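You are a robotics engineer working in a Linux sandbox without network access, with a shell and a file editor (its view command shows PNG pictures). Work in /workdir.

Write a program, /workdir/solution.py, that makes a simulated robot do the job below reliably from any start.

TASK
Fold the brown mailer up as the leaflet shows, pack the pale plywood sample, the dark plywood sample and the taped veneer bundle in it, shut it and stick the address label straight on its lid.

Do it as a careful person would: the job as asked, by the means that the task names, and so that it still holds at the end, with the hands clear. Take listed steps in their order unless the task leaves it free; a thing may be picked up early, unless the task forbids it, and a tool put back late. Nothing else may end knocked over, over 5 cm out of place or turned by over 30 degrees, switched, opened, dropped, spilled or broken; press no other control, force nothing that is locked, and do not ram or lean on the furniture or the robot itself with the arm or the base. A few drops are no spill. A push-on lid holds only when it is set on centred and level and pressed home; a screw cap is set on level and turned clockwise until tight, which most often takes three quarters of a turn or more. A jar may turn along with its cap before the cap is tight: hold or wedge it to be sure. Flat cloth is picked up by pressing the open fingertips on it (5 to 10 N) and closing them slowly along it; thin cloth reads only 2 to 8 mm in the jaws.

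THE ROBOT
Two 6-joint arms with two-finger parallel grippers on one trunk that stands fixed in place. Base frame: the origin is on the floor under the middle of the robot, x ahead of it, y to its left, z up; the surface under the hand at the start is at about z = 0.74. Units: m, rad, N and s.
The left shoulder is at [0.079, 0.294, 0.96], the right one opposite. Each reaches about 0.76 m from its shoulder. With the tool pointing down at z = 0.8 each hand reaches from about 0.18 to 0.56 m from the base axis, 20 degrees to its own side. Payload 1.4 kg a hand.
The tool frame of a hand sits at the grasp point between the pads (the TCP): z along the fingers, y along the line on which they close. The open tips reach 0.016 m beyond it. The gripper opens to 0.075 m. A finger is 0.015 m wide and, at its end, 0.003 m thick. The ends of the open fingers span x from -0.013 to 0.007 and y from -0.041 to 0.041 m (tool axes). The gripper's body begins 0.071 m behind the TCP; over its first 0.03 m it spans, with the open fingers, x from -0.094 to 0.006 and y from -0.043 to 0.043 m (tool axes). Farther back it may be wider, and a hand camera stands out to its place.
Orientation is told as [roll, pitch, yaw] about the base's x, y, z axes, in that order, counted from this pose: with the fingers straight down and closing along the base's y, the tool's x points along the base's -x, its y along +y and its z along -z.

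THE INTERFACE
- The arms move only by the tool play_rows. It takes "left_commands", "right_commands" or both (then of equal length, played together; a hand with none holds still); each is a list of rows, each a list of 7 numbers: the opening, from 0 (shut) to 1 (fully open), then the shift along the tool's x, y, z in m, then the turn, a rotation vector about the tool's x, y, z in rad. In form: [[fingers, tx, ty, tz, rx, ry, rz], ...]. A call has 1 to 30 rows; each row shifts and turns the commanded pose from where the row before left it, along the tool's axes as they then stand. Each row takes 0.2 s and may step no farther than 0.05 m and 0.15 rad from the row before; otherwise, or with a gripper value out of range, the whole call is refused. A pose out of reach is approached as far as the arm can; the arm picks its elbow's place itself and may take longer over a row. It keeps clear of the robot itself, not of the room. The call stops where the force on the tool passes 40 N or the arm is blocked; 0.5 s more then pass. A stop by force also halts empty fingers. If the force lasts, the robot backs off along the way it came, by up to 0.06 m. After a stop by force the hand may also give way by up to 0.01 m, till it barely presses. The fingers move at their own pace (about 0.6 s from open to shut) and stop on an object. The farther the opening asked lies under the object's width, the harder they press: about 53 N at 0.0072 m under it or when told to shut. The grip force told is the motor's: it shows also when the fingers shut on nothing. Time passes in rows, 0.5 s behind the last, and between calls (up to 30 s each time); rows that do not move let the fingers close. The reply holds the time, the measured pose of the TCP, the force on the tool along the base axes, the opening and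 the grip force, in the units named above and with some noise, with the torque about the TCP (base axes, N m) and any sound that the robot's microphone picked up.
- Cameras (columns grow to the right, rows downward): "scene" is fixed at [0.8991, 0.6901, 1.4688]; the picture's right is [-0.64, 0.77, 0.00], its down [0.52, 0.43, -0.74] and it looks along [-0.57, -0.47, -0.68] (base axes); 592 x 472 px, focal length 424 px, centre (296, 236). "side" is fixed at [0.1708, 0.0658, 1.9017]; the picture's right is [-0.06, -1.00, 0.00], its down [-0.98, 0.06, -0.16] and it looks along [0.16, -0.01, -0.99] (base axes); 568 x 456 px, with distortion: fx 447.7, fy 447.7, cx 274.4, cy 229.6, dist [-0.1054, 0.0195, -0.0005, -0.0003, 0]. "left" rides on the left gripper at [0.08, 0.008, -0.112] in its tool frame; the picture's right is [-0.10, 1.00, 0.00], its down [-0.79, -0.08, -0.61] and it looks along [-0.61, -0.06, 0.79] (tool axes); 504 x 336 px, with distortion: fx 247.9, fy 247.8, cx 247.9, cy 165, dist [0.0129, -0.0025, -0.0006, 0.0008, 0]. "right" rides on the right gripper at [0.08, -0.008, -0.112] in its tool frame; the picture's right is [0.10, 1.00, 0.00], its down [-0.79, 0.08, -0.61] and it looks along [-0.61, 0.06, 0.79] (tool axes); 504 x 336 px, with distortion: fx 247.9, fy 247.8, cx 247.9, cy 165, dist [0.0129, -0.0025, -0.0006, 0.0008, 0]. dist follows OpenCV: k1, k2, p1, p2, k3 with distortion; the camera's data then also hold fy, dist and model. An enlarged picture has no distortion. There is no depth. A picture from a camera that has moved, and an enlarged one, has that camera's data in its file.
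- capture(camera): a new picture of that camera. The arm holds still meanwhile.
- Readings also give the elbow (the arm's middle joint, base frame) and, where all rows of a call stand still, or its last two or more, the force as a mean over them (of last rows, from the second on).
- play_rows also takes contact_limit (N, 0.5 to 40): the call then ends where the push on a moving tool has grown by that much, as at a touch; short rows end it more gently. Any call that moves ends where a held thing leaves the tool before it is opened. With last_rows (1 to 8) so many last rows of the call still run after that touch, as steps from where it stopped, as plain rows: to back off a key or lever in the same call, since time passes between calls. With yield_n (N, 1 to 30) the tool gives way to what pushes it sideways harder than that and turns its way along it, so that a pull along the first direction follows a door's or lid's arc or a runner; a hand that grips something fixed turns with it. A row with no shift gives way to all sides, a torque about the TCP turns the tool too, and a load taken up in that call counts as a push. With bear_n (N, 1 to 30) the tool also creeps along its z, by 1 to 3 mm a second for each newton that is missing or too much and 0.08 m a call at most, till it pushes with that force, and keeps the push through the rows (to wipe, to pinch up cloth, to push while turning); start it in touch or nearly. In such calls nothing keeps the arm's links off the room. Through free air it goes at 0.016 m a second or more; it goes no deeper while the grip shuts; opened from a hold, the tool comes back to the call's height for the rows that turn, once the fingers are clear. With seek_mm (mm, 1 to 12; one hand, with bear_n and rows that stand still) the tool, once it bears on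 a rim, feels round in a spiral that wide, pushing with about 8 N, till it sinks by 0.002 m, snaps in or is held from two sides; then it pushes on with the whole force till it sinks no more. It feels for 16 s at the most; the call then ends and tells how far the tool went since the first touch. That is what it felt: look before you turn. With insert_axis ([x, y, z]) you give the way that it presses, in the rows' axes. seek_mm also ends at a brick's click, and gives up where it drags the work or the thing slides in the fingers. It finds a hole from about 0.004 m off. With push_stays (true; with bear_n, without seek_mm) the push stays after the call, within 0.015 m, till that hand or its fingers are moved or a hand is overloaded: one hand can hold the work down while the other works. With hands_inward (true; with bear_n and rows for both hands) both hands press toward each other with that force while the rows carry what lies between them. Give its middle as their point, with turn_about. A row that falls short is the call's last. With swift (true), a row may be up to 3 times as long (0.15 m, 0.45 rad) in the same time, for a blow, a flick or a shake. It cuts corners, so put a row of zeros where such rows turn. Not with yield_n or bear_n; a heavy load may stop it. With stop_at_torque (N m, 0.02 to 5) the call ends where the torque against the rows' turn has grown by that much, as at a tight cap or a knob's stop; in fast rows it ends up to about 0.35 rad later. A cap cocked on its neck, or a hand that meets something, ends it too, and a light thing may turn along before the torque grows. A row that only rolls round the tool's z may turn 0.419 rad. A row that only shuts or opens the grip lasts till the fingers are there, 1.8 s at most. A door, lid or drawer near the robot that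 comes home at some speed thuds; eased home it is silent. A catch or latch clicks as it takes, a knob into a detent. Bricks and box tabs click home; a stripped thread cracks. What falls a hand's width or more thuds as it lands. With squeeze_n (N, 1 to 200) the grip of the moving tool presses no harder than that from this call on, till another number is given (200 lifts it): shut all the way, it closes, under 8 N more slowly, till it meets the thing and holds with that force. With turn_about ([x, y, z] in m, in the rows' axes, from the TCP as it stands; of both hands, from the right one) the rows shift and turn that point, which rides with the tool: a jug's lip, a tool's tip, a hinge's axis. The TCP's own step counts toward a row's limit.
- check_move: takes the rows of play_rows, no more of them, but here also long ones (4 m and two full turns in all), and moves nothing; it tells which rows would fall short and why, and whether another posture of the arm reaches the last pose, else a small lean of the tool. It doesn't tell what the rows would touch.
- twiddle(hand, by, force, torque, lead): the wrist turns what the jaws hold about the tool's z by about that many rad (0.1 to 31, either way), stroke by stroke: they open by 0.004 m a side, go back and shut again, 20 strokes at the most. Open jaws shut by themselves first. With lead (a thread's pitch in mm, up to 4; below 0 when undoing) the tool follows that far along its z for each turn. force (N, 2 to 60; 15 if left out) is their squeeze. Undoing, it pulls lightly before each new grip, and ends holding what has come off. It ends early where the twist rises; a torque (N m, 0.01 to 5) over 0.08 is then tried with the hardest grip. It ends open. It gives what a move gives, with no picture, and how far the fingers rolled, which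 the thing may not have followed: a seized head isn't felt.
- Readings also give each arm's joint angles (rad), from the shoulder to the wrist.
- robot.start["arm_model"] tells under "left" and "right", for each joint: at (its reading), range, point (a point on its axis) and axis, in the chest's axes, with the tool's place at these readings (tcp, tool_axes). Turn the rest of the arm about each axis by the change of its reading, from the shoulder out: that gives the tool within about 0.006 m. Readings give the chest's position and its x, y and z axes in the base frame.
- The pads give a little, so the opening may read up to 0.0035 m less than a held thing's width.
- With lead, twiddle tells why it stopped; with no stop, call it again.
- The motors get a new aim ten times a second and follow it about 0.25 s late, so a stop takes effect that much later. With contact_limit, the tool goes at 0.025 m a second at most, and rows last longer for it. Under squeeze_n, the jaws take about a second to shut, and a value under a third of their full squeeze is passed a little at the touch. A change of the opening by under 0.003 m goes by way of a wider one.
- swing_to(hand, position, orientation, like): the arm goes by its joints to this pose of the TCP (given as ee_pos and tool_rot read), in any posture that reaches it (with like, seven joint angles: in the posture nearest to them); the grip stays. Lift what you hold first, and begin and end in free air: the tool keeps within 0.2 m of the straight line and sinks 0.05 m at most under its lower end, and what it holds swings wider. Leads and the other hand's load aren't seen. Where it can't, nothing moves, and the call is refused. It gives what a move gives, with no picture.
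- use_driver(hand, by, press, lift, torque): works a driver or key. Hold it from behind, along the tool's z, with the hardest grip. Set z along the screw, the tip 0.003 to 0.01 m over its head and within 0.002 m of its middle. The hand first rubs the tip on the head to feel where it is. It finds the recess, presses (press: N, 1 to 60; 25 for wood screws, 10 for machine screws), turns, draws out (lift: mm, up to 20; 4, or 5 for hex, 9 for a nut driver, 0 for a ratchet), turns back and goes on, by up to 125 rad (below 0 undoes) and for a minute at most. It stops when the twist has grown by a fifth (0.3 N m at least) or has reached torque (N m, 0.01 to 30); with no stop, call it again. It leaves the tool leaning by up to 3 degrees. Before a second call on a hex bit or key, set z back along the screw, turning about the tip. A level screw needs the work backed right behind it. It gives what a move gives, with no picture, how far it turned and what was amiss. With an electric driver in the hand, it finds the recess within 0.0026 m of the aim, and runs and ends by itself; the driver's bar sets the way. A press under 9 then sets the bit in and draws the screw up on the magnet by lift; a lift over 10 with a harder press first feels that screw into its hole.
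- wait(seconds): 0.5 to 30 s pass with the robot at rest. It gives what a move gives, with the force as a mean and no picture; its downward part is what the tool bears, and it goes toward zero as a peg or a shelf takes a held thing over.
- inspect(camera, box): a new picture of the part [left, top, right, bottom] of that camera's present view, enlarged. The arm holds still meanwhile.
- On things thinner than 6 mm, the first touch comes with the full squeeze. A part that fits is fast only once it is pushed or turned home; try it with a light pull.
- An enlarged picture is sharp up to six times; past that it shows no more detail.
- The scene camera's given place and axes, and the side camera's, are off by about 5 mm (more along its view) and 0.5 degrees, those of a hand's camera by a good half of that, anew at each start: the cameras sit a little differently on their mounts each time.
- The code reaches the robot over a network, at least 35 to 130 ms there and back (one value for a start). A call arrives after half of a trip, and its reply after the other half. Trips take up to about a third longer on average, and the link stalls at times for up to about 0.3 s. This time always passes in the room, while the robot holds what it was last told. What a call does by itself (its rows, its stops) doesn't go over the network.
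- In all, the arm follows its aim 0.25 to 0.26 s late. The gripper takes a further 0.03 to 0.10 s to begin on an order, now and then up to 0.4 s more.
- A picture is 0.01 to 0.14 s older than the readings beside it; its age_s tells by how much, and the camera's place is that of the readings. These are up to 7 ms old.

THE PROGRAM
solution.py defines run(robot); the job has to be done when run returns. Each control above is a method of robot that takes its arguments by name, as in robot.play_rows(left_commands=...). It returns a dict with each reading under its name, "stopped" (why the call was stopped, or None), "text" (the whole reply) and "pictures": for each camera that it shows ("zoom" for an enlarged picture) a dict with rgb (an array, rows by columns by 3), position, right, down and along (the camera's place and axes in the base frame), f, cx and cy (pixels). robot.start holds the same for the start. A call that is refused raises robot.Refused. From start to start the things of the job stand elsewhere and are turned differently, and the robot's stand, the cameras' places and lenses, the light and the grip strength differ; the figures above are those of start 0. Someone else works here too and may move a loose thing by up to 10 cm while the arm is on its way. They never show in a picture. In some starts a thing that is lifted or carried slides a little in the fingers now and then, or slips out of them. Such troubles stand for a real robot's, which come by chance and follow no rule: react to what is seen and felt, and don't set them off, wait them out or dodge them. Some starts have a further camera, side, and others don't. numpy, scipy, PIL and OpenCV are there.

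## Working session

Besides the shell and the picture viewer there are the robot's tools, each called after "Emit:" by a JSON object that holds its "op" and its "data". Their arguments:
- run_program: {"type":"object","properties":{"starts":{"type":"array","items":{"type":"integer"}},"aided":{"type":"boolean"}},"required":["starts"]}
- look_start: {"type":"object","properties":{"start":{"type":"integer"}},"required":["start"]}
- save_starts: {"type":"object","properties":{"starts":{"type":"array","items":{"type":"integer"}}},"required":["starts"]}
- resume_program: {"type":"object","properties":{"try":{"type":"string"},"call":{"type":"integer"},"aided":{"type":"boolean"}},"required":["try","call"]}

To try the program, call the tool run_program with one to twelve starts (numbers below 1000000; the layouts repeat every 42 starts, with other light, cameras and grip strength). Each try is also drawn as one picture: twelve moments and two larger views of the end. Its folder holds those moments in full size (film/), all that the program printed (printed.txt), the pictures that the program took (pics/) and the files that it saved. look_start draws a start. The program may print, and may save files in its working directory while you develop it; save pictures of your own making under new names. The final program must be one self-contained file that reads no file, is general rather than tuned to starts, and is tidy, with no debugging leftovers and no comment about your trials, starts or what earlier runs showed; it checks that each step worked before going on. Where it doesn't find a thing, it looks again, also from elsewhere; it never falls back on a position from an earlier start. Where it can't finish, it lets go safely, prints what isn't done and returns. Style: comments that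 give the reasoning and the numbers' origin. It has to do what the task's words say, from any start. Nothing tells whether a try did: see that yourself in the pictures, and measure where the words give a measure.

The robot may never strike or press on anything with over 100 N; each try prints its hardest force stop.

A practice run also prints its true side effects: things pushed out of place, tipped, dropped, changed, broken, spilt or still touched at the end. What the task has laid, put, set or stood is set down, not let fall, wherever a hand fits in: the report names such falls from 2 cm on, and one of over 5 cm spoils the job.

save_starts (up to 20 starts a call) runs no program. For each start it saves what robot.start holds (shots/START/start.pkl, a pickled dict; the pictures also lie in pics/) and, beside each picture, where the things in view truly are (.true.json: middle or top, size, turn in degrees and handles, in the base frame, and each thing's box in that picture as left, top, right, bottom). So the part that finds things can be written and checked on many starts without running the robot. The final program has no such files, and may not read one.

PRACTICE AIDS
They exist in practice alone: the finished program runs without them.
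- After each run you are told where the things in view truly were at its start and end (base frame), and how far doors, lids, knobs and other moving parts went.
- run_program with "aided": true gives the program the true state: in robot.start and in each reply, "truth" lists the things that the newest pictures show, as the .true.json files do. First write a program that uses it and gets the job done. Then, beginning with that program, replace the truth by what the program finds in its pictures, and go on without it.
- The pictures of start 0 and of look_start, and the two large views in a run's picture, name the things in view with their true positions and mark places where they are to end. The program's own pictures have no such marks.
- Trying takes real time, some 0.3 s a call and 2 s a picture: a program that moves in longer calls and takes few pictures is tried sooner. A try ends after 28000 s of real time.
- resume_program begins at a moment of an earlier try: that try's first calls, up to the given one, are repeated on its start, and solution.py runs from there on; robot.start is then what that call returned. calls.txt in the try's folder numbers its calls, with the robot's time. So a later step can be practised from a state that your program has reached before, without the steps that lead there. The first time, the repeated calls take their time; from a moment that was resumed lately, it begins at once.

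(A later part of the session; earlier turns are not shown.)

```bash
        matches.append((scores.max(), *cells[i + middle, j + middle, :2], (yaw + 270) % 360 - 270))
    score, *pose = max(matches)

    def misfit(x):
        P = blank_edges(pose + x[:3])[0]
        return np.concatenate([dot(view.pixel(P[found], view.moved(error)) - E, N)
                               for view, error, (found, E, N) in zip(views, x[3:].reshape(-1, 6), edges)])

    x = np.zeros(3 + 6 * len(views))
    for reach in (24, 16, 10, 6, 4, 3):
        edges = [match_blank(view, pose + x[:3], view.moved(error), reach)
                 for view, error in zip(views, x[3:].reshape(-1, 6))]
        x = settle(misfit, x, prior_of([20, 20, 5], *(view.spread for view in views)), max(0.5, reach / 4))[0]
    return pose + x[:3], score / np.abs(template).sum()


def turned(template, yaw):
    middle = len(template) // 2
    return cv2.warpAffine(template, cv2.getRotationMatrix2D((middle, middle), float(yaw), 1), template.shape)


def camera_error(view, pose, prior, reaches=(32, 32, 24, 16, 10, 6, 4, 3, 3)):
    """How a camera must be moved to see the flat blank as it does, the information on that, and how many points fit."""
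    P, error = blank_edges(pose)[0], np.zeros(6)
    for reach in reaches:
        found, E, N = match_blank(view, pose, view.moved(error), reach)
        error, residuals, information = settle(lambda x: dot(view.pixel(P[found], view.moved(x)) - E, N), error, prior,
                                               max(0.5, reach / 4))
    return error, information, (np.abs(residuals) < 0.7).sum()


def finger_outline():
    """The open fingers' outline as the hand's camera sees it: points, directions and outward sides (tool frame)."""
    rows = []
    for side in (1, -1):
        pad = [(x, 37.5 * side, z)
               for x, z in ((5.5, 14.1), (-2.7, 14.5), (-6.7, 11.5), (-15.2, 2), (-26, -14.2), (-36, -29.6))]
        back = [(7.5, (37.5 + thickness) * side, z)
                for thickness, z in ((1.6, 14.6), (3.7, 5.6), (5.3, -4.4), (7.2, -14.4), (13.6, -29.4), (19.9, -44.4))]
        end = [(6.9, 39.4 * side, 13.8), (6.9, 38.2 * side, 13.8)]
        for line, outward in ((pad, (0, -side, 0)), (back, (0, side, 0)), (end, (1, 0, 1))):
            rows += [(a + (b - a) * share, unit(b - a), outward)
                     for a, b in zip(array(line), array(line)[1:]) for share in (0.125, 0.375, 0.625, 0.875)]
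    return map(array, zip(*rows))


def mount_error(view, hand):
    """Like camera_error, for how a hand's camera sits on its mount; that shows in where it sees the dark fingers."""
    def camera(error):
        return expm(error[:3]) @ axes, place + error[3:]

    def fits(inner, outer):
        return (is_card(outer) | is_table(outer)) & (outer.max(-1) > 1.4 * inner.max(-1))

    (axes, place), (P, along, outward), error = mount(hand), finger_outline(), np.zeros(6)
    for reach in (16, 10, 6, 3, 3):
        U, N = view.normals(P, along, outward, camera(error))
        found, E = view.find_edges(U, N, reach, lambda fall, _: -fall.mean(-1), fits, 7)
        error, residuals, information = settle(lambda x: dot(view.pixel(P, camera(x)) - E, N)[found], error,
                                               prior_of(SPREAD[MOUNT]), max(0.7, reach / 4))
    return error, information, (np.abs(residuals) < 0.7).sum()


def learn(arm, view, pose):
    """Improves an arm's errors by one picture of the flat blank (a Kalman step); False if the picture doesn't fit."""
    inverse = np.linalg.inv
    view.R, view.p = true_camera(arm.hand, view.q, view.play, arm.cal)
    nudged = [true_camera(arm.hand, view.q, view.play, arm.cal + 1e-3 * e) for e in np.diag(SPREAD)]
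    J = np.stack([np.r_[logm(R @ view.R.T), p - view.p] / 1e-3 for R, p in nudged], 1)
    noise = np.diag(np.r_[[0.001] * 3, [0.3] * 3] ** 2)  # what the model of the errors leaves out
    prior = inverse(J @ arm.doubt @ J.T + noise)
    error, seen, count = camera_error(view, pose, prior)
    if count < 60 or error @ prior @ error > 40:  # six unknowns pass 40 about once in two million
        return False
    weight_of_view = inverse(np.eye(6) + seen @ noise) @ seen
    unbiased = np.linalg.solve(seen + 1e-9 * prior, (seen + prior) @ error)
    information, pull = inverse(arm.doubt) + J.T @ weight_of_view @ J, J.T @ weight_of_view @ unbiased
    error, seen, count = mount_error(view, arm.hand)
    if count > 50:  # each picture shows the same fingers, so it counts a quarter
        J = np.diag(SPREAD)[MOUNT]
        information, pull = information + J.T @ seen @ J / 4, pull + J.T @ seen @ (error - arm.cal[MOUNT]) / 4
    arm.doubt = inverse(information)
    arm.cal = arm.cal + SPREAD * (arm.doubt @ pull)
    return True


EOF
cat > tidy/t4_table.py <<'EOF'
# ======================================================================================================================
# The things on the table
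# ======================================================================================================================

CELL = 5  # the table is mapped in cells of this size
GRID = np.stack(np.meshgrid(np.arange(100, 1000, CELL), np.arange(-750, 751, CELL), [0.0], indexing="ij"), -1)[:, :, 0]
SAMPLES = ("first sample", "second sample", "third sample")  # they are of one size, so it is no matter which is which
SAMPLE, LABEL = array([50, 24, 9.0]), array([33, 45, 0.0])  # half their sides
LABEL_Z = 815.0  # the height at which the feeder offers the label
HELD = 32  # the jaws take the label this far from its middle, on the end that juts out of the feeder


def lookup(cells, P):
    """The values of a map at the points P."""
    return cells[tuple(np.clip(((P[..., k] - GRID[0, 0, k]) / CELL + 0.5).astype(int), 0, cells.shape[k] - 1)
                       for k in (0, 1))]


def depth_in(cells):
    """How far each of the marked cells is from the nearest unmarked one."""
    return cv2.distanceTransform(cells.astype(np.uint8), cv2.DIST_L2, 5) * CELL


def footprint(rig, grow=0):
    """The cells that the mailer covers, seen from above, and those within grow of it."""
    cells = np.zeros(GRID.shape[:2], np.uint8)
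    for name, (R, shift) in fold(rig.angles).items():
        P = placed(array([[x, y, 0] for x, y in PANELS[name][3]]) @ R.T + shift, rig.pose())
        cv2.fillPoly(cells, [np.round((P - GRID[0, 0])[:, 1::-1] / CELL).astype(np.int32)], 1)
    return depth_in(1 - cells) <= grow


def borders_of(angles):
    """Points 15 mm apart along all borders of the panels, in the mailer's frame."""
    return np.vstack([BORDER[BORDER_PANEL == number][::3] @ R.T + shift
                      for number, (R, shift) in enumerate(fold(angles).values())])


def laid_out(views, z, *tests):
    """For each test of colour, a map of the share of the views that pass it at height z; closer views count more."""
    P, passed, total = GRID + z * Z, 0, 1e-9
    for view in views:
        U = view.pixel(P)
        colours, weights = view.sample(U), view.shows(P, U) * (view.p[2] - z) / norm(P - view.p, axis=-1) ** 2
        passed, total = passed + array([test(colours) for test in tests]) * weights, total + weights
    return (passed / total).astype(np.float32)


def rectangle(half, centre=(0, 0)):
    patch = np.stack(np.meshgrid(*[np.arange(-120, 121, CELL)] * 2, indexing="ij"), -1)
    return (np.abs(patch - centre) <= half).all(-1).astype(np.float32)


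def match(layers, yaws):
    """Lays templates over their maps, given in pairs: the best score at each cell, up to 1 a pair, and its yaw."""
    scores = array([sum(cv2.filter2D(cells, -1, turned(template, yaw) / template.sum(), borderType=cv2.BORDER_CONSTANT)
                        for cells, template in layers) for yaw in yaws])
    return scores.max(0), array(yaws)[scores.argmax(0)]


def find_samples(views, mailer):
    """The poses of blocks of wood with table round them, off the cells of the mailer; the surer ones first."""
    wood, table = laid_out(views, TABLE + SAMPLE[2], is_wood, is_table)
    wood[mailer], table[mailer] = 0, 0.7
    scores, yaws = match([(wood - table, rectangle((50, 22))),
                          (table - wood, rectangle((72, 47)) - rectangle((57, 32)))], range(0, 180, 6))
    scores[mailer] = 0
    found = []
    while scores.max() > 1:
        best = np.unravel_index(scores.argmax(), scores.shape)
        found.append(array([*GRID[best][:2], yaws[best]]))
        scores[norm(GRID - GRID[best], axis=-1) < 50] = 0
    return found


def find_label(views):
    """The pose of the white label on the dark feeder, whose body reaches out behind it, and a score up to 2."""
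    white, dark = laid_out(views, LABEL_Z, is_white, is_dark)
    scores, yaws = match([(white - 0.5 * dark, rectangle((30, 42))),
                          (dark - white, rectangle((55, 52), (0, 38)) * (1 - rectangle((38, 50))))], range(-270, 90, 5))
    best = np.unravel_index(scores.argmax(), scores.shape)
    return array([*GRID[best][:2], yaws[best]]), scores[best]


CUBE = array(list(np.ndindex(2, 2, 2))) * 2 - 1  # the corners


def fit_block(views, pose, half, z, contrast, fits, reaches=(12, 8, 5, 3, 3)):
    """Fits a block's outline to the pictures. Gives its pose and the share of its outline that was found."""
    def misfit(x):
        return np.concatenate([dot(view.pixel(placed(P, pose + x, z)) - E, N) for view, P, E, N in edges])

    corners, shares, x = CUBE * half, np.linspace(0.12, 0.88, 12)[:, None, None], np.zeros(3)
    for reach in reaches:
        edges, shown, R = [], 0, rot(Z, pose[2] + x[2])
        for view in views:
            U = view.pixel(placed(corners, pose + x, z)).astype(np.float32)
            hull = corners[cv2.convexHull(U, returnPoints=False)[:, 0]]
            sides = np.roll(hull, -1, 0) - hull
            level = norm(sides, axis=1) > 30  # the upright edges are too short
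            own = (hull[level] + shares * sides[level]).reshape(-1, 3)
            P, along = placed(own, pose + x, z), np.tile(sides[level], (len(shares), 1))
            U, N = view.normals(P, along @ R.T / 50, own @ R.T / 50)
            found, E = view.find_edges(U, N, reach, contrast, fits, 0.04)
            visible = view.shows(P, U)
            edges.append((view, own[found & visible], E[found & visible], N[found & visible]))
            shown += visible.sum()
        x, residuals, _ = settle(misfit, x, prior_of([25, 25, 20]), max(0.7, reach / 4))
    return pose + x, (np.abs(residuals) < 1.5).sum() / max(shown, 24)


def fit_sample(views, pose):
    def greening(fall, inner):
        return (fall[..., 0] - fall[..., 1] + 0.3 * np.abs(fall[..., 0])) / (inner.mean(-1) + 20)

    return fit_block(views, pose, SAMPLE, TABLE + SAMPLE[2], greening,
                     lambda inner, outer: is_wood(inner) & is_table(outer))


def paling(fall, inner):
    """The label's edge shows best in blue, of which card, table and feeder have little."""
    return fall[..., 2] / (inner[..., 2] + 20)


def ends_paper(inner, outer):
    return is_white(inner, 110) & ~is_white(outer, 110)


def fit_label(views, pose):
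    """Fits the label on its feeder."""
    return fit_block(views, pose, LABEL, LABEL_Z, paling, lambda inner, outer: (inner.min(-1) > 110) & ~is_white(outer),
                     (8, 5, 3, 3))


def sheet(grip, x, P):
    """Where the points P of a label are that hangs from the jaws; grip tells where they are and how it should hang.

    x is how it does hang: its shift along the axes grip.R, its turn about them, and how far it bends over 90 mm.
    """
    length = P[:, 1] + HELD
    bend = rad(x[6]) / 90 * length
    curved = np.c_[P[:, 0], length * np.sinc(bend / np.pi), -length * bend / 2]
    return (curved @ expm(rad(x[3:6])).T + x[:3]) @ grip.R.T + grip.p


SHEET_BORDER, SHEET_ALONG = np.split(
    array([[side * LABEL[0], y, 0, *Y] for side in (1, -1) for y in range(-38, 43, 5)]
          + [[x, side * LABEL[1], 0, *X] for side in (1, -1) for x in range(-29, 30, 5)]), 2, 1)


def fit_sheet(views, grip):
    """Fits the hanging label to the pictures from several first guesses: its x and the share of its outline found."""
    def misfit(x):
        return np.concatenate([dot(view.pixel(sheet(grip, x, P)) - E, N) / zoom for view, P, E, N, zoom in edges])

    best, best_share = np.zeros(7), 0
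    for droop, skew in ((-8, 0), (-8, 12), (-8, -12), (-24, 0), (8, 0)):
        x = array([0, 0, 0, droop, 0, skew, 0.0])
        for reach in (20, 14, 9, 6, 4, 3, 3):
            edges, shown, P = [], 0, sheet(grip, x, SHEET_BORDER)
            for view in views:
                U, N = view.normals(P, sheet(grip, x, SHEET_BORDER + SHEET_ALONG) - P,
                                    sheet(grip, x, 1.02 * SHEET_BORDER) - P)
                pixels = max(2, round(reach * view.focal[0] / norm(grip.p - view.p) / 1.5))  # reach is in 2/3 mm
                found, E = view.find_edges(U, N, pixels, paling, ends_paper, 0.06)
                visible = view.shows(P, U)
                found &= visible
                edges.append((view, SHEET_BORDER[found], E[found], N[found], pixels / reach))
                shown += visible.sum()
            x, residuals, _ = settle(misfit, x, prior_of([6, 6, 3, 14, 8, 12, 15]), max(0.7, reach / 4))
        share = (np.abs(residuals) < 1.5).sum() / max(shown, 40)
        if share > best_share:
            best, best_share = x, share
    return best, best_share


class Clutter:
    """Whatever hides the table from all views and is nothing known. It counts as 280 mm high, like the leaflet's stand.

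    table marks the cells that are bare or known, and gap is each cell's distance from the clutter.
    """

    def __init__(self, views, known):
        bare = np.any([laid_out([view], TABLE, is_table)[0] > 0.5 for view in views], 0)
        self.table = cv2.morphologyEx((bare | known).astype(np.uint8), cv2.MORPH_CLOSE, np.ones((3, 3)))
        wide = cv2.morphologyEx(self.table, cv2.MORPH_OPEN, np.ones((9, 9)))
        rows, columns = (np.flatnonzero(wide.sum(axis) > 25) for axis in (1, 0))
        top = np.zeros_like(wide)  # the table's extent
        top[rows[0]:, columns[0] + 3:columns[-1] - 2] = 1
        solid = cv2.morphologyEx((1 - self.table) * top, cv2.MORPH_OPEN, np.ones((7, 7))) > 0
        self.gap = depth_in(~(solid & (GRID[..., 0] > 430)))  # nearer than that it is the arms that hide the table

    def away(self, P):
        return np.hypot(lookup(self.gap, P), np.maximum(P[..., 2] - TABLE - 280, 0))


def note_sample(rig, name, pose):
    rig.things[name] = array(pose)
    rig.blocks[name] = Block([*pose[:2], TABLE + SAMPLE[2]], pose[2], SAMPLE)


def note_label(rig, pose):
    """The label and its feeder (120 x 118 x 76 mm) are blocks with a margin of 12 mm."""
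    rig.things["label"] = array(pose)
    rig.blocks["label"] = Block([*pose[:2], LABEL_Z], pose[2], [45, 57, 10])
    rig.blocks["feeder"] = Block(placed(38 * Y, pose, TABLE + 37), pose[2], [72, 71, 44])


EOF
cat > tidy/t5_shape.py <<'EOF'
# ======================================================================================================================
# The mailer's shape in the pictures
# ======================================================================================================================

# A state of the mailer is an array of these. CREASES is the order in which they are searched: big panels first.
UNKNOWNS = ["x", "y", "yaw", "tilt", *list(PANELS)[1:]]
CREASES = ["bw", "fw", "l", "tf", *(side + panel for panel in ("ow", "fe", "be", "lw", "iw") for side in "rl")]
RANGES = {"fw": (0, 120), "bw": (0, 100), "l": (-40, 104), "tf": (-12, 124), "fe": (-44, 150), "be": (-44, 150),
          "ow": (0, 104), "lw": (-12, 140)}
LATCHED = {"ow": 90, "wt": 82, "iw": 96, "fe": 90, "be": 90}  # the angles of a side whose tabs are home
CORNERS = [np.c_[panel[3], np.full(len(panel[3]), 1.5)] for panel in PANELS.values()]


def panel_map():
    """The number of the panel at each mm of the flat blank, or -1; the blank's origin is at 256, 160."""
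    numbers = np.full((512, 512), -1, np.int8)
    for number, panel in enumerate(PANELS.values()):
        cv2.fillPoly(numbers, [np.round((array(panel[3]) + [256, 160])[:, ::-1] * 8).astype(np.int32)], number, shift=3)
    return numbers


def beyond_borders():
    """For each border point, the number of the panel beyond its crease, or -1 at a cut edge."""
    beyond = PANEL_AT[tuple(np.round((BORDER + 1.6 * BORDER_OUT)[:, :2] + [256, 160]).astype(int).T)]
    parents = array([list(PANELS).index(panel[0] or "base") for panel in PANELS.values()])
    hinged = (parents[beyond] == BORDER_PANEL) | (parents[BORDER_PANEL] == beyond)
    return np.where((beyond >= 0) & hinged & (beyond != BORDER_PANEL), beyond, -1)


PANEL_AT = panel_map()
BEYOND = beyond_borders()
RIM = np.flatnonzero((BEYOND > BORDER_PANEL) | (BEYOND < 0))  # the border points, with each crease once


def state_of(rig):
    return array([*rig.pose(), *map(rig.angles.get, UNKNOWNS[3:])])


def angles_of(state, latched):
    """The angles of a state. What reads nearly flat is flat, but for the lid and the ears, which may bend backward."""
    angles = {name: float(a) for name, a in zip(UNKNOWNS[3:], state[3:])}
    for name, a in angles.items():
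        if abs(a) < (4 if name == "tilt" else 9) and name != "l" and name[1:] not in ("fe", "be"):
            angles[name] = 0
    if angles["l"] > 85:  # the tuck flap is out of sight
        angles["tf"] = 80
    return {**angles, **{side + panel: a for side in latched for panel, a in LATCHED.items()}}


def angle_in(state, name):
    return state[UNKNOWNS.index(name)]


def changed(state, **angles):
    state = state.copy()
    for name, a in angles.items():
        state[UNKNOWNS.index(name)] = a
    return state


def shape(state):
    """The rotations and shifts of all panels in the base frame."""
    Rs, shifts = zip(*fold(dict(zip(UNKNOWNS[3:], state[3:]))).values())
    return rot(Z, state[2]) @ array(Rs), placed(array(shifts), state)


def border_points(Rs, shifts, which):
    panels = BORDER_PANEL[which]
    return np.einsum("nij,nj->ni", Rs[panels], BORDER[which] + 1.5 * Z) + shifts[panels]


class Outline:
    """Some border points of the mailer in a state: P, in the middle of the card, and the directions there."""

    def __init__(self, state, which):
        self.Rs, self.shifts = shape(state)
        self.which, self.P = which, border_points(self.Rs, self.shifts, which)
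        own = self.Rs[BORDER_PANEL[which]]
        self.outward, self.normal = np.einsum("nij,nj->ni", own, BORDER_OUT[which]), own[:, :, 2]
        self.along = np.cross(self.normal, self.outward)

    def seen(self, view):
        """The points that are on the card's silhouette in a view, and that no panel hides.

        Gives their numbers, their steps from the middle of the card to the silhouette, its outward directions, their
        weights (an edge seen end on counts little), and whether there is more card behind them.
        """
        own, beyond = BORDER_PANEL[self.which], BEYOND[self.which]
        eye = np.einsum("nji,nj->ni", self.Rs, view.p - self.shifts) - 1.5 * Z  # in each panel's frame
        index = np.flatnonzero((beyond < 0) | (eye[own, 2] * eye[beyond, 2] < 0))
        P, normal, outward = self.P[index], self.normal[index], self.outward[index]
        rays = P - view.p
        steep, flat = dot(rays, normal), dot(rays, outward)
        across = np.hypot(steep, flat)
        weights = across / np.sqrt(dot(rays, rays))
        away = (np.abs(steep) / across)[:, None] * outward - (np.sign(steep) * flat / across)[:, None] * normal
        steps = away * np.where(beyond[index] < 0, 1.5 * np.abs(flat) / across, 1.5)[:, None]
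        # The ray to a point just outside meets each panel's plane at a depth: 0 at the point, 1 at the eye.
        origins = np.einsum("nji,nj->in", self.Rs, self.shifts) + [[0], [0], [1.5]]
        turned_in = self.Rs.transpose(2, 0, 1).reshape(-1, 3) @ (P + steps + away).T
        x, y, z = turned_in.reshape(3, len(eye), -1) - origins[..., None]
        depth = z / (z - eye[:, 2:] + 1e-9)
        met = PANEL_AT[(x + depth * (eye[:, :1] - x) + 256.5).clip(0, 511).astype(int),
                       (y + depth * (eye[:, 1:2] - y) + 160.5).clip(0, 511).astype(int)] == np.arange(len(eye))[:, None]
        keep = ~(met & (depth > -0.003) & (depth < 1)).any(0) & (weights > 0.3)
        return index[keep], steps[keep], away[keep], weights[keep], (met & (depth < 0)).any(0)[keep]


def prepare(view, samples, clutter):
    """Adds maps for scoring to a view.

    tint is the brightness and the warmth, vote (at half size) is 1 for card and -1 for table, and edges tells how near
    an edge of each of eight directions is.
    """
    for block in samples:
        view.hide(block.centre + CUBE * (block.half + 3) @ block.R.T)
    view.tint = np.stack([np.log(light(view.rgb)), 4 * warmth(view.rgb)], -1)
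    vote = cv2.resize((is_wood(view.rgb) * 1.0 - is_table(view.rgb)).astype(np.float32) * view.open, None, fx=0.5,
                      fy=0.5, interpolation=cv2.INTER_AREA)
    # Brown things off the table, or among the clutter, aren't the mailer.
    v, u = np.indices(vote.shape) * 2
    rays = np.concatenate([(np.stack([u, v], -1) - view.centre) / view.focal, np.ones((*u.shape, 1))], -1) @ view.R.T
    rays /= np.maximum(-rays[..., 2:], 0.01)
    on_table, above_it = (view.p + rays * (view.p[2] - TABLE - z) for z in (0, 100))
    view.vote = np.minimum(vote, (lookup(clutter.table, on_table) > 0) & (lookup(clutter.gap, above_it) > 0))
    # An edge is a slope of the tint of some 2.5 % a pixel, much steeper across it than along it.
    dx, dy = (cv2.Sobel(view.tint, -1, *order, scale=1 / 8 / 0.025) for order in ((1, 0), (0, 1)))
    slopes = [cv2.magnitude(*cv2.split(cv2.addWeighted(dx, np.cos(a), dy, np.sin(a), 0)))
              for a in np.arange(8) * np.pi / 8]
    edges = [(slopes[i] - 1.2 * slopes[i - 4] - 0.5).clip(0, 1) for i in range(8)]
    view.edges = array([cv2.GaussianBlur(cv2.dilate(edge, np.ones((3, 3))), (7, 7), 1.5) for edge in edges])


def cover(views, state):
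    """The area (square mm) of card, less that of table, that the mailer in this state would cover in the pictures."""
    outlines = [corners @ R.T + shift for corners, R, shift in zip(CORNERS, *shape(state))]
    P, ends, total = np.vstack(outlines), np.cumsum([0, *map(len, outlines)]), 0
    for view in views:
        mask = np.zeros(view.vote.shape, np.uint8)
        U = (view.pixel(P) * 4 - 1.5).astype(np.int32)  # in eighths of the pixels of the vote
        for start, end in zip(ends, ends[1:]):
            cv2.fillPoly(mask, [U[start:end]], 1, shift=3)
        pixel_size = 2 * norm(P[0] - view.p) / view.focal[0]
        total += cv2.mean(view.vote, mask)[0] * cv2.countNonZero(mask) * pixel_size ** 2
    return total


def traced(views, state):
    """How much of the silhouette lies on edges, how much would by chance, and how much is in view (in 15 mm)."""
    outline, sums = Outline(state, RIM[::3]), np.zeros(3)
    for view in views:
        index, steps, _, weights, backed_by_card = outline.seen(view)
        P = outline.P[index] + steps
        U = view.pixel(P)
        du, dv = (view.pixel(P + outline.along[index]) - U).T
        u, v = (U + 0.5).clip(0, view.size - 1).astype(int).T
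        weights = weights * view.open[v, u] * view.within(U)
        hits = view.edges[np.round(np.arctan2(du, -dv) * 8 / np.pi).astype(int) % 8, v, u]
        sums += weights @ hits, weights @ (0.4 - 0.15 * backed_by_card), weights.sum()
    return sums


def evidence(views, state):
    """How well a state explains the pictures; 15 mm of edge count as much as a strip of card 10 mm wide along it."""
    found, chance, _ = traced(views, state)
    return found - chance + cover(views, state) / 150


def belief(views, state, guess):
    """The evidence, less a toll for each crease that isn't as expected."""
    return evidence(views, state) - 8 * np.minimum(np.abs(state - guess)[3:] / 20, 1).sum()


def polish(views, state, doubt, reaches):
    """Robust least squares of the silhouette on the edges, for the state and for small errors of each camera."""
    count = len(state)
    x, prior = np.zeros(count + 6 * len(views)), prior_of(doubt, *(view.spread for view in views))
    for reach in reaches:
        outline, slopes, residuals = Outline(state + x[:count], RIM), [], []
        nudged = [shape(state + x[:count] + 0.05 * e) for e in np.eye(count)]
        for view, first in zip(views, range(count, len(x), 6)):
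            error = x[first:first + 6]
            camera = view.moved(error)
            index, steps, away, _, backed_by_card = outline.seen(view)
            if not len(index):
                continue
            U, N = view.normals(outline.P[index] + steps, outline.along[index], away, camera)
            offsets = np.arange(-reach - 1, reach + 1.1, 0.5)
            tints = view.sample(U[:, None] + offsets[:, None] * N[:, None], view.tint)
            # Against more card an edge shows only in brightness; against the table the warmth falls.
            dimming, cooling = np.moveaxis(tints[:, :-4] - tints[:, 4:], -1, 0)
            contrast = np.where(backed_by_card[:, None], np.abs(dimming), np.maximum(cooling, 0.3 * np.abs(dimming)))
            off, found = peaks(offsets[2:-2], contrast, tints[:, :-4, 1] > -0.05, reach, 0.05)
            found &= view.shows(outline.P[index], U)
            index, steps, U, N = index[found], steps[found], U[found], N[found]
            J = np.zeros((len(index), len(x)))
            for column, panels in enumerate(nudged):
                J[:, column] = dot(view.pixel(border_points(*panels, RIM[index]) + steps, camera) - U, N) / 0.05
            for column, nudge in enumerate(0.01 * np.diag(view.spread), first):
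                J[:, column] = dot(view.pixel(outline.P[index] + steps, view.moved(error + nudge)) - U, N) / nudge.sum()
            slopes.append(J)
            residuals.append(-off[found])
        x = x + robust_step(np.vstack(slopes), np.concatenate(residuals), x, prior, max(1, reach / 3))[0]
    return state + x[:count]


def slid(views, state, sizes=(32, 16, 8, 4, 2)):
    """The state with the best pose, climbing by steps of these sizes; edges are too narrow for the big ones."""
    steps = np.eye(3, len(state)) * [[1], [1], [0.3]]
    for size in sizes:
        score = cover if size > 8 else evidence
        best = score(views, state)
        for _ in range(12):
            neighbours = state + size * np.r_[steps, -steps]
            scores = [score(views, neighbour) for neighbour in neighbours]
            if max(scores) <= best:
                break
            best, state = max(scores), neighbours[np.argmax(scores)]
    return state


def scanned(views, state, name, guess):
    """The state with the best angle of one crease. An inner wall is searched together with its outer wall."""
    def best(states):
        return max(states, key=lambda state: belief(views, state, guess))

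    def side(outer, rolled):
        top = min(0.6 * rolled, 85)
        return changed(state, **{name[0] + "ow": outer, name[0] + "wt": top, name: rolled - top})

    if name[1:] == "iw":
        outer, rolled = max(product(range(18, 91, 9), range(0, 181, 15)), key=lambda a: evidence(views, side(*a)))
        return best([state] + [side(outer + i, rolled + j) for i in (-5, 0, 5) for j in (-8, 0, 8)])
    if name == "tilt":  # the back wall either stays flat on the table or keeps its angle
        tipped = [changed(state, tilt=a, bw=bw) for a in range(6, 91, 6) for bw in (a, angle_in(state, "bw"))]
        return slid(views, best([changed(state, tilt=0)] + tipped), (8, 4, 2))
    state = best([state] + [changed(state, **{name: a}) for a in range(*RANGES.get(name) or RANGES[name[1:]], 4)])
    return best(changed(state, **{name: angle_in(state, name) + change}) for change in (-1.5, 0, 1.5))


def fit_mailer(views, guess, likely, hidden):
    """The state that explains the pictures, and the share of its silhouette that lies on edges.

    The creases that are likely to have changed are searched first, then all but the hidden ones till nothing gains.
    """
    def share(state):
        found, _, shown = traced(views, state)
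        return found / max(shown, 40)

    def polished(state, *reaches):
        """Hidden creases keep their angles, and flat ones nearly."""
        doubts = [0.1 if name in hidden or (name == "tilt" and not a) else 6 if a or name == "l" else 1.5
                  for name, a in zip(UNKNOWNS[3:], state[3:])]
        return polish(views, state, [5, 5, 2] + doubts, reaches)

    tried = []
    for has_moved in (False, True):
        state = slid(views, guess) if has_moved else guess
        for name in likely:
            state = scanned(views, state, name, guess)
        tried.append(polished(slid(views, state, (4, 2)), 6, 3))
        if share(tried[-1]) > 0.88:
            break
    state = max(tried, key=lambda state: evidence(views, state))
    for _ in range(4):
        before = state
        names = [name for name in CREASES
                 if name not in hidden and (name[1:] != "iw" or angle_in(state, name[0] + "ow") > 15)]
        for name in (["pose", "tilt"] if share(state) < 0.75 else []) + names:
            other = slid(views, state) if name == "pose" else scanned(views, state, name, guess)
            if belief(views, other, guess) - belief(views, state, guess) > 2:
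                state = other
        if state is before:
            break
        state = polished(state, 6, 3)
    state = polished(state, 4, 3)
    return state, share(state)


EOF
python3 - <<'EOF'
import re
p='/workdir/tidy/t0_arm.py'; s=open(p).read()
s=s.replace('''from functools import lru_cache
''','''from functools import lru_cache
from itertools import product
''')
s=s.replace('''def expm(rotation_vector):''','''def dot(a, b):
    return np.einsum("...i,...i", a, b)


def expm(rotation_vector):''')
s=s.replace('''    def dot(a, b):
        return (a * b).sum(-1)

''','')
s=s.replace('ZEROS, SHIFT = slice(0, 6), slice(25, 28)','ZEROS, SHIFT, MOUNT = slice(0, 6), slice(25, 28), slice(28, 34)')
open(p,'w').write(s)
EOF
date
```

```text
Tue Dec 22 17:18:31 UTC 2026
```

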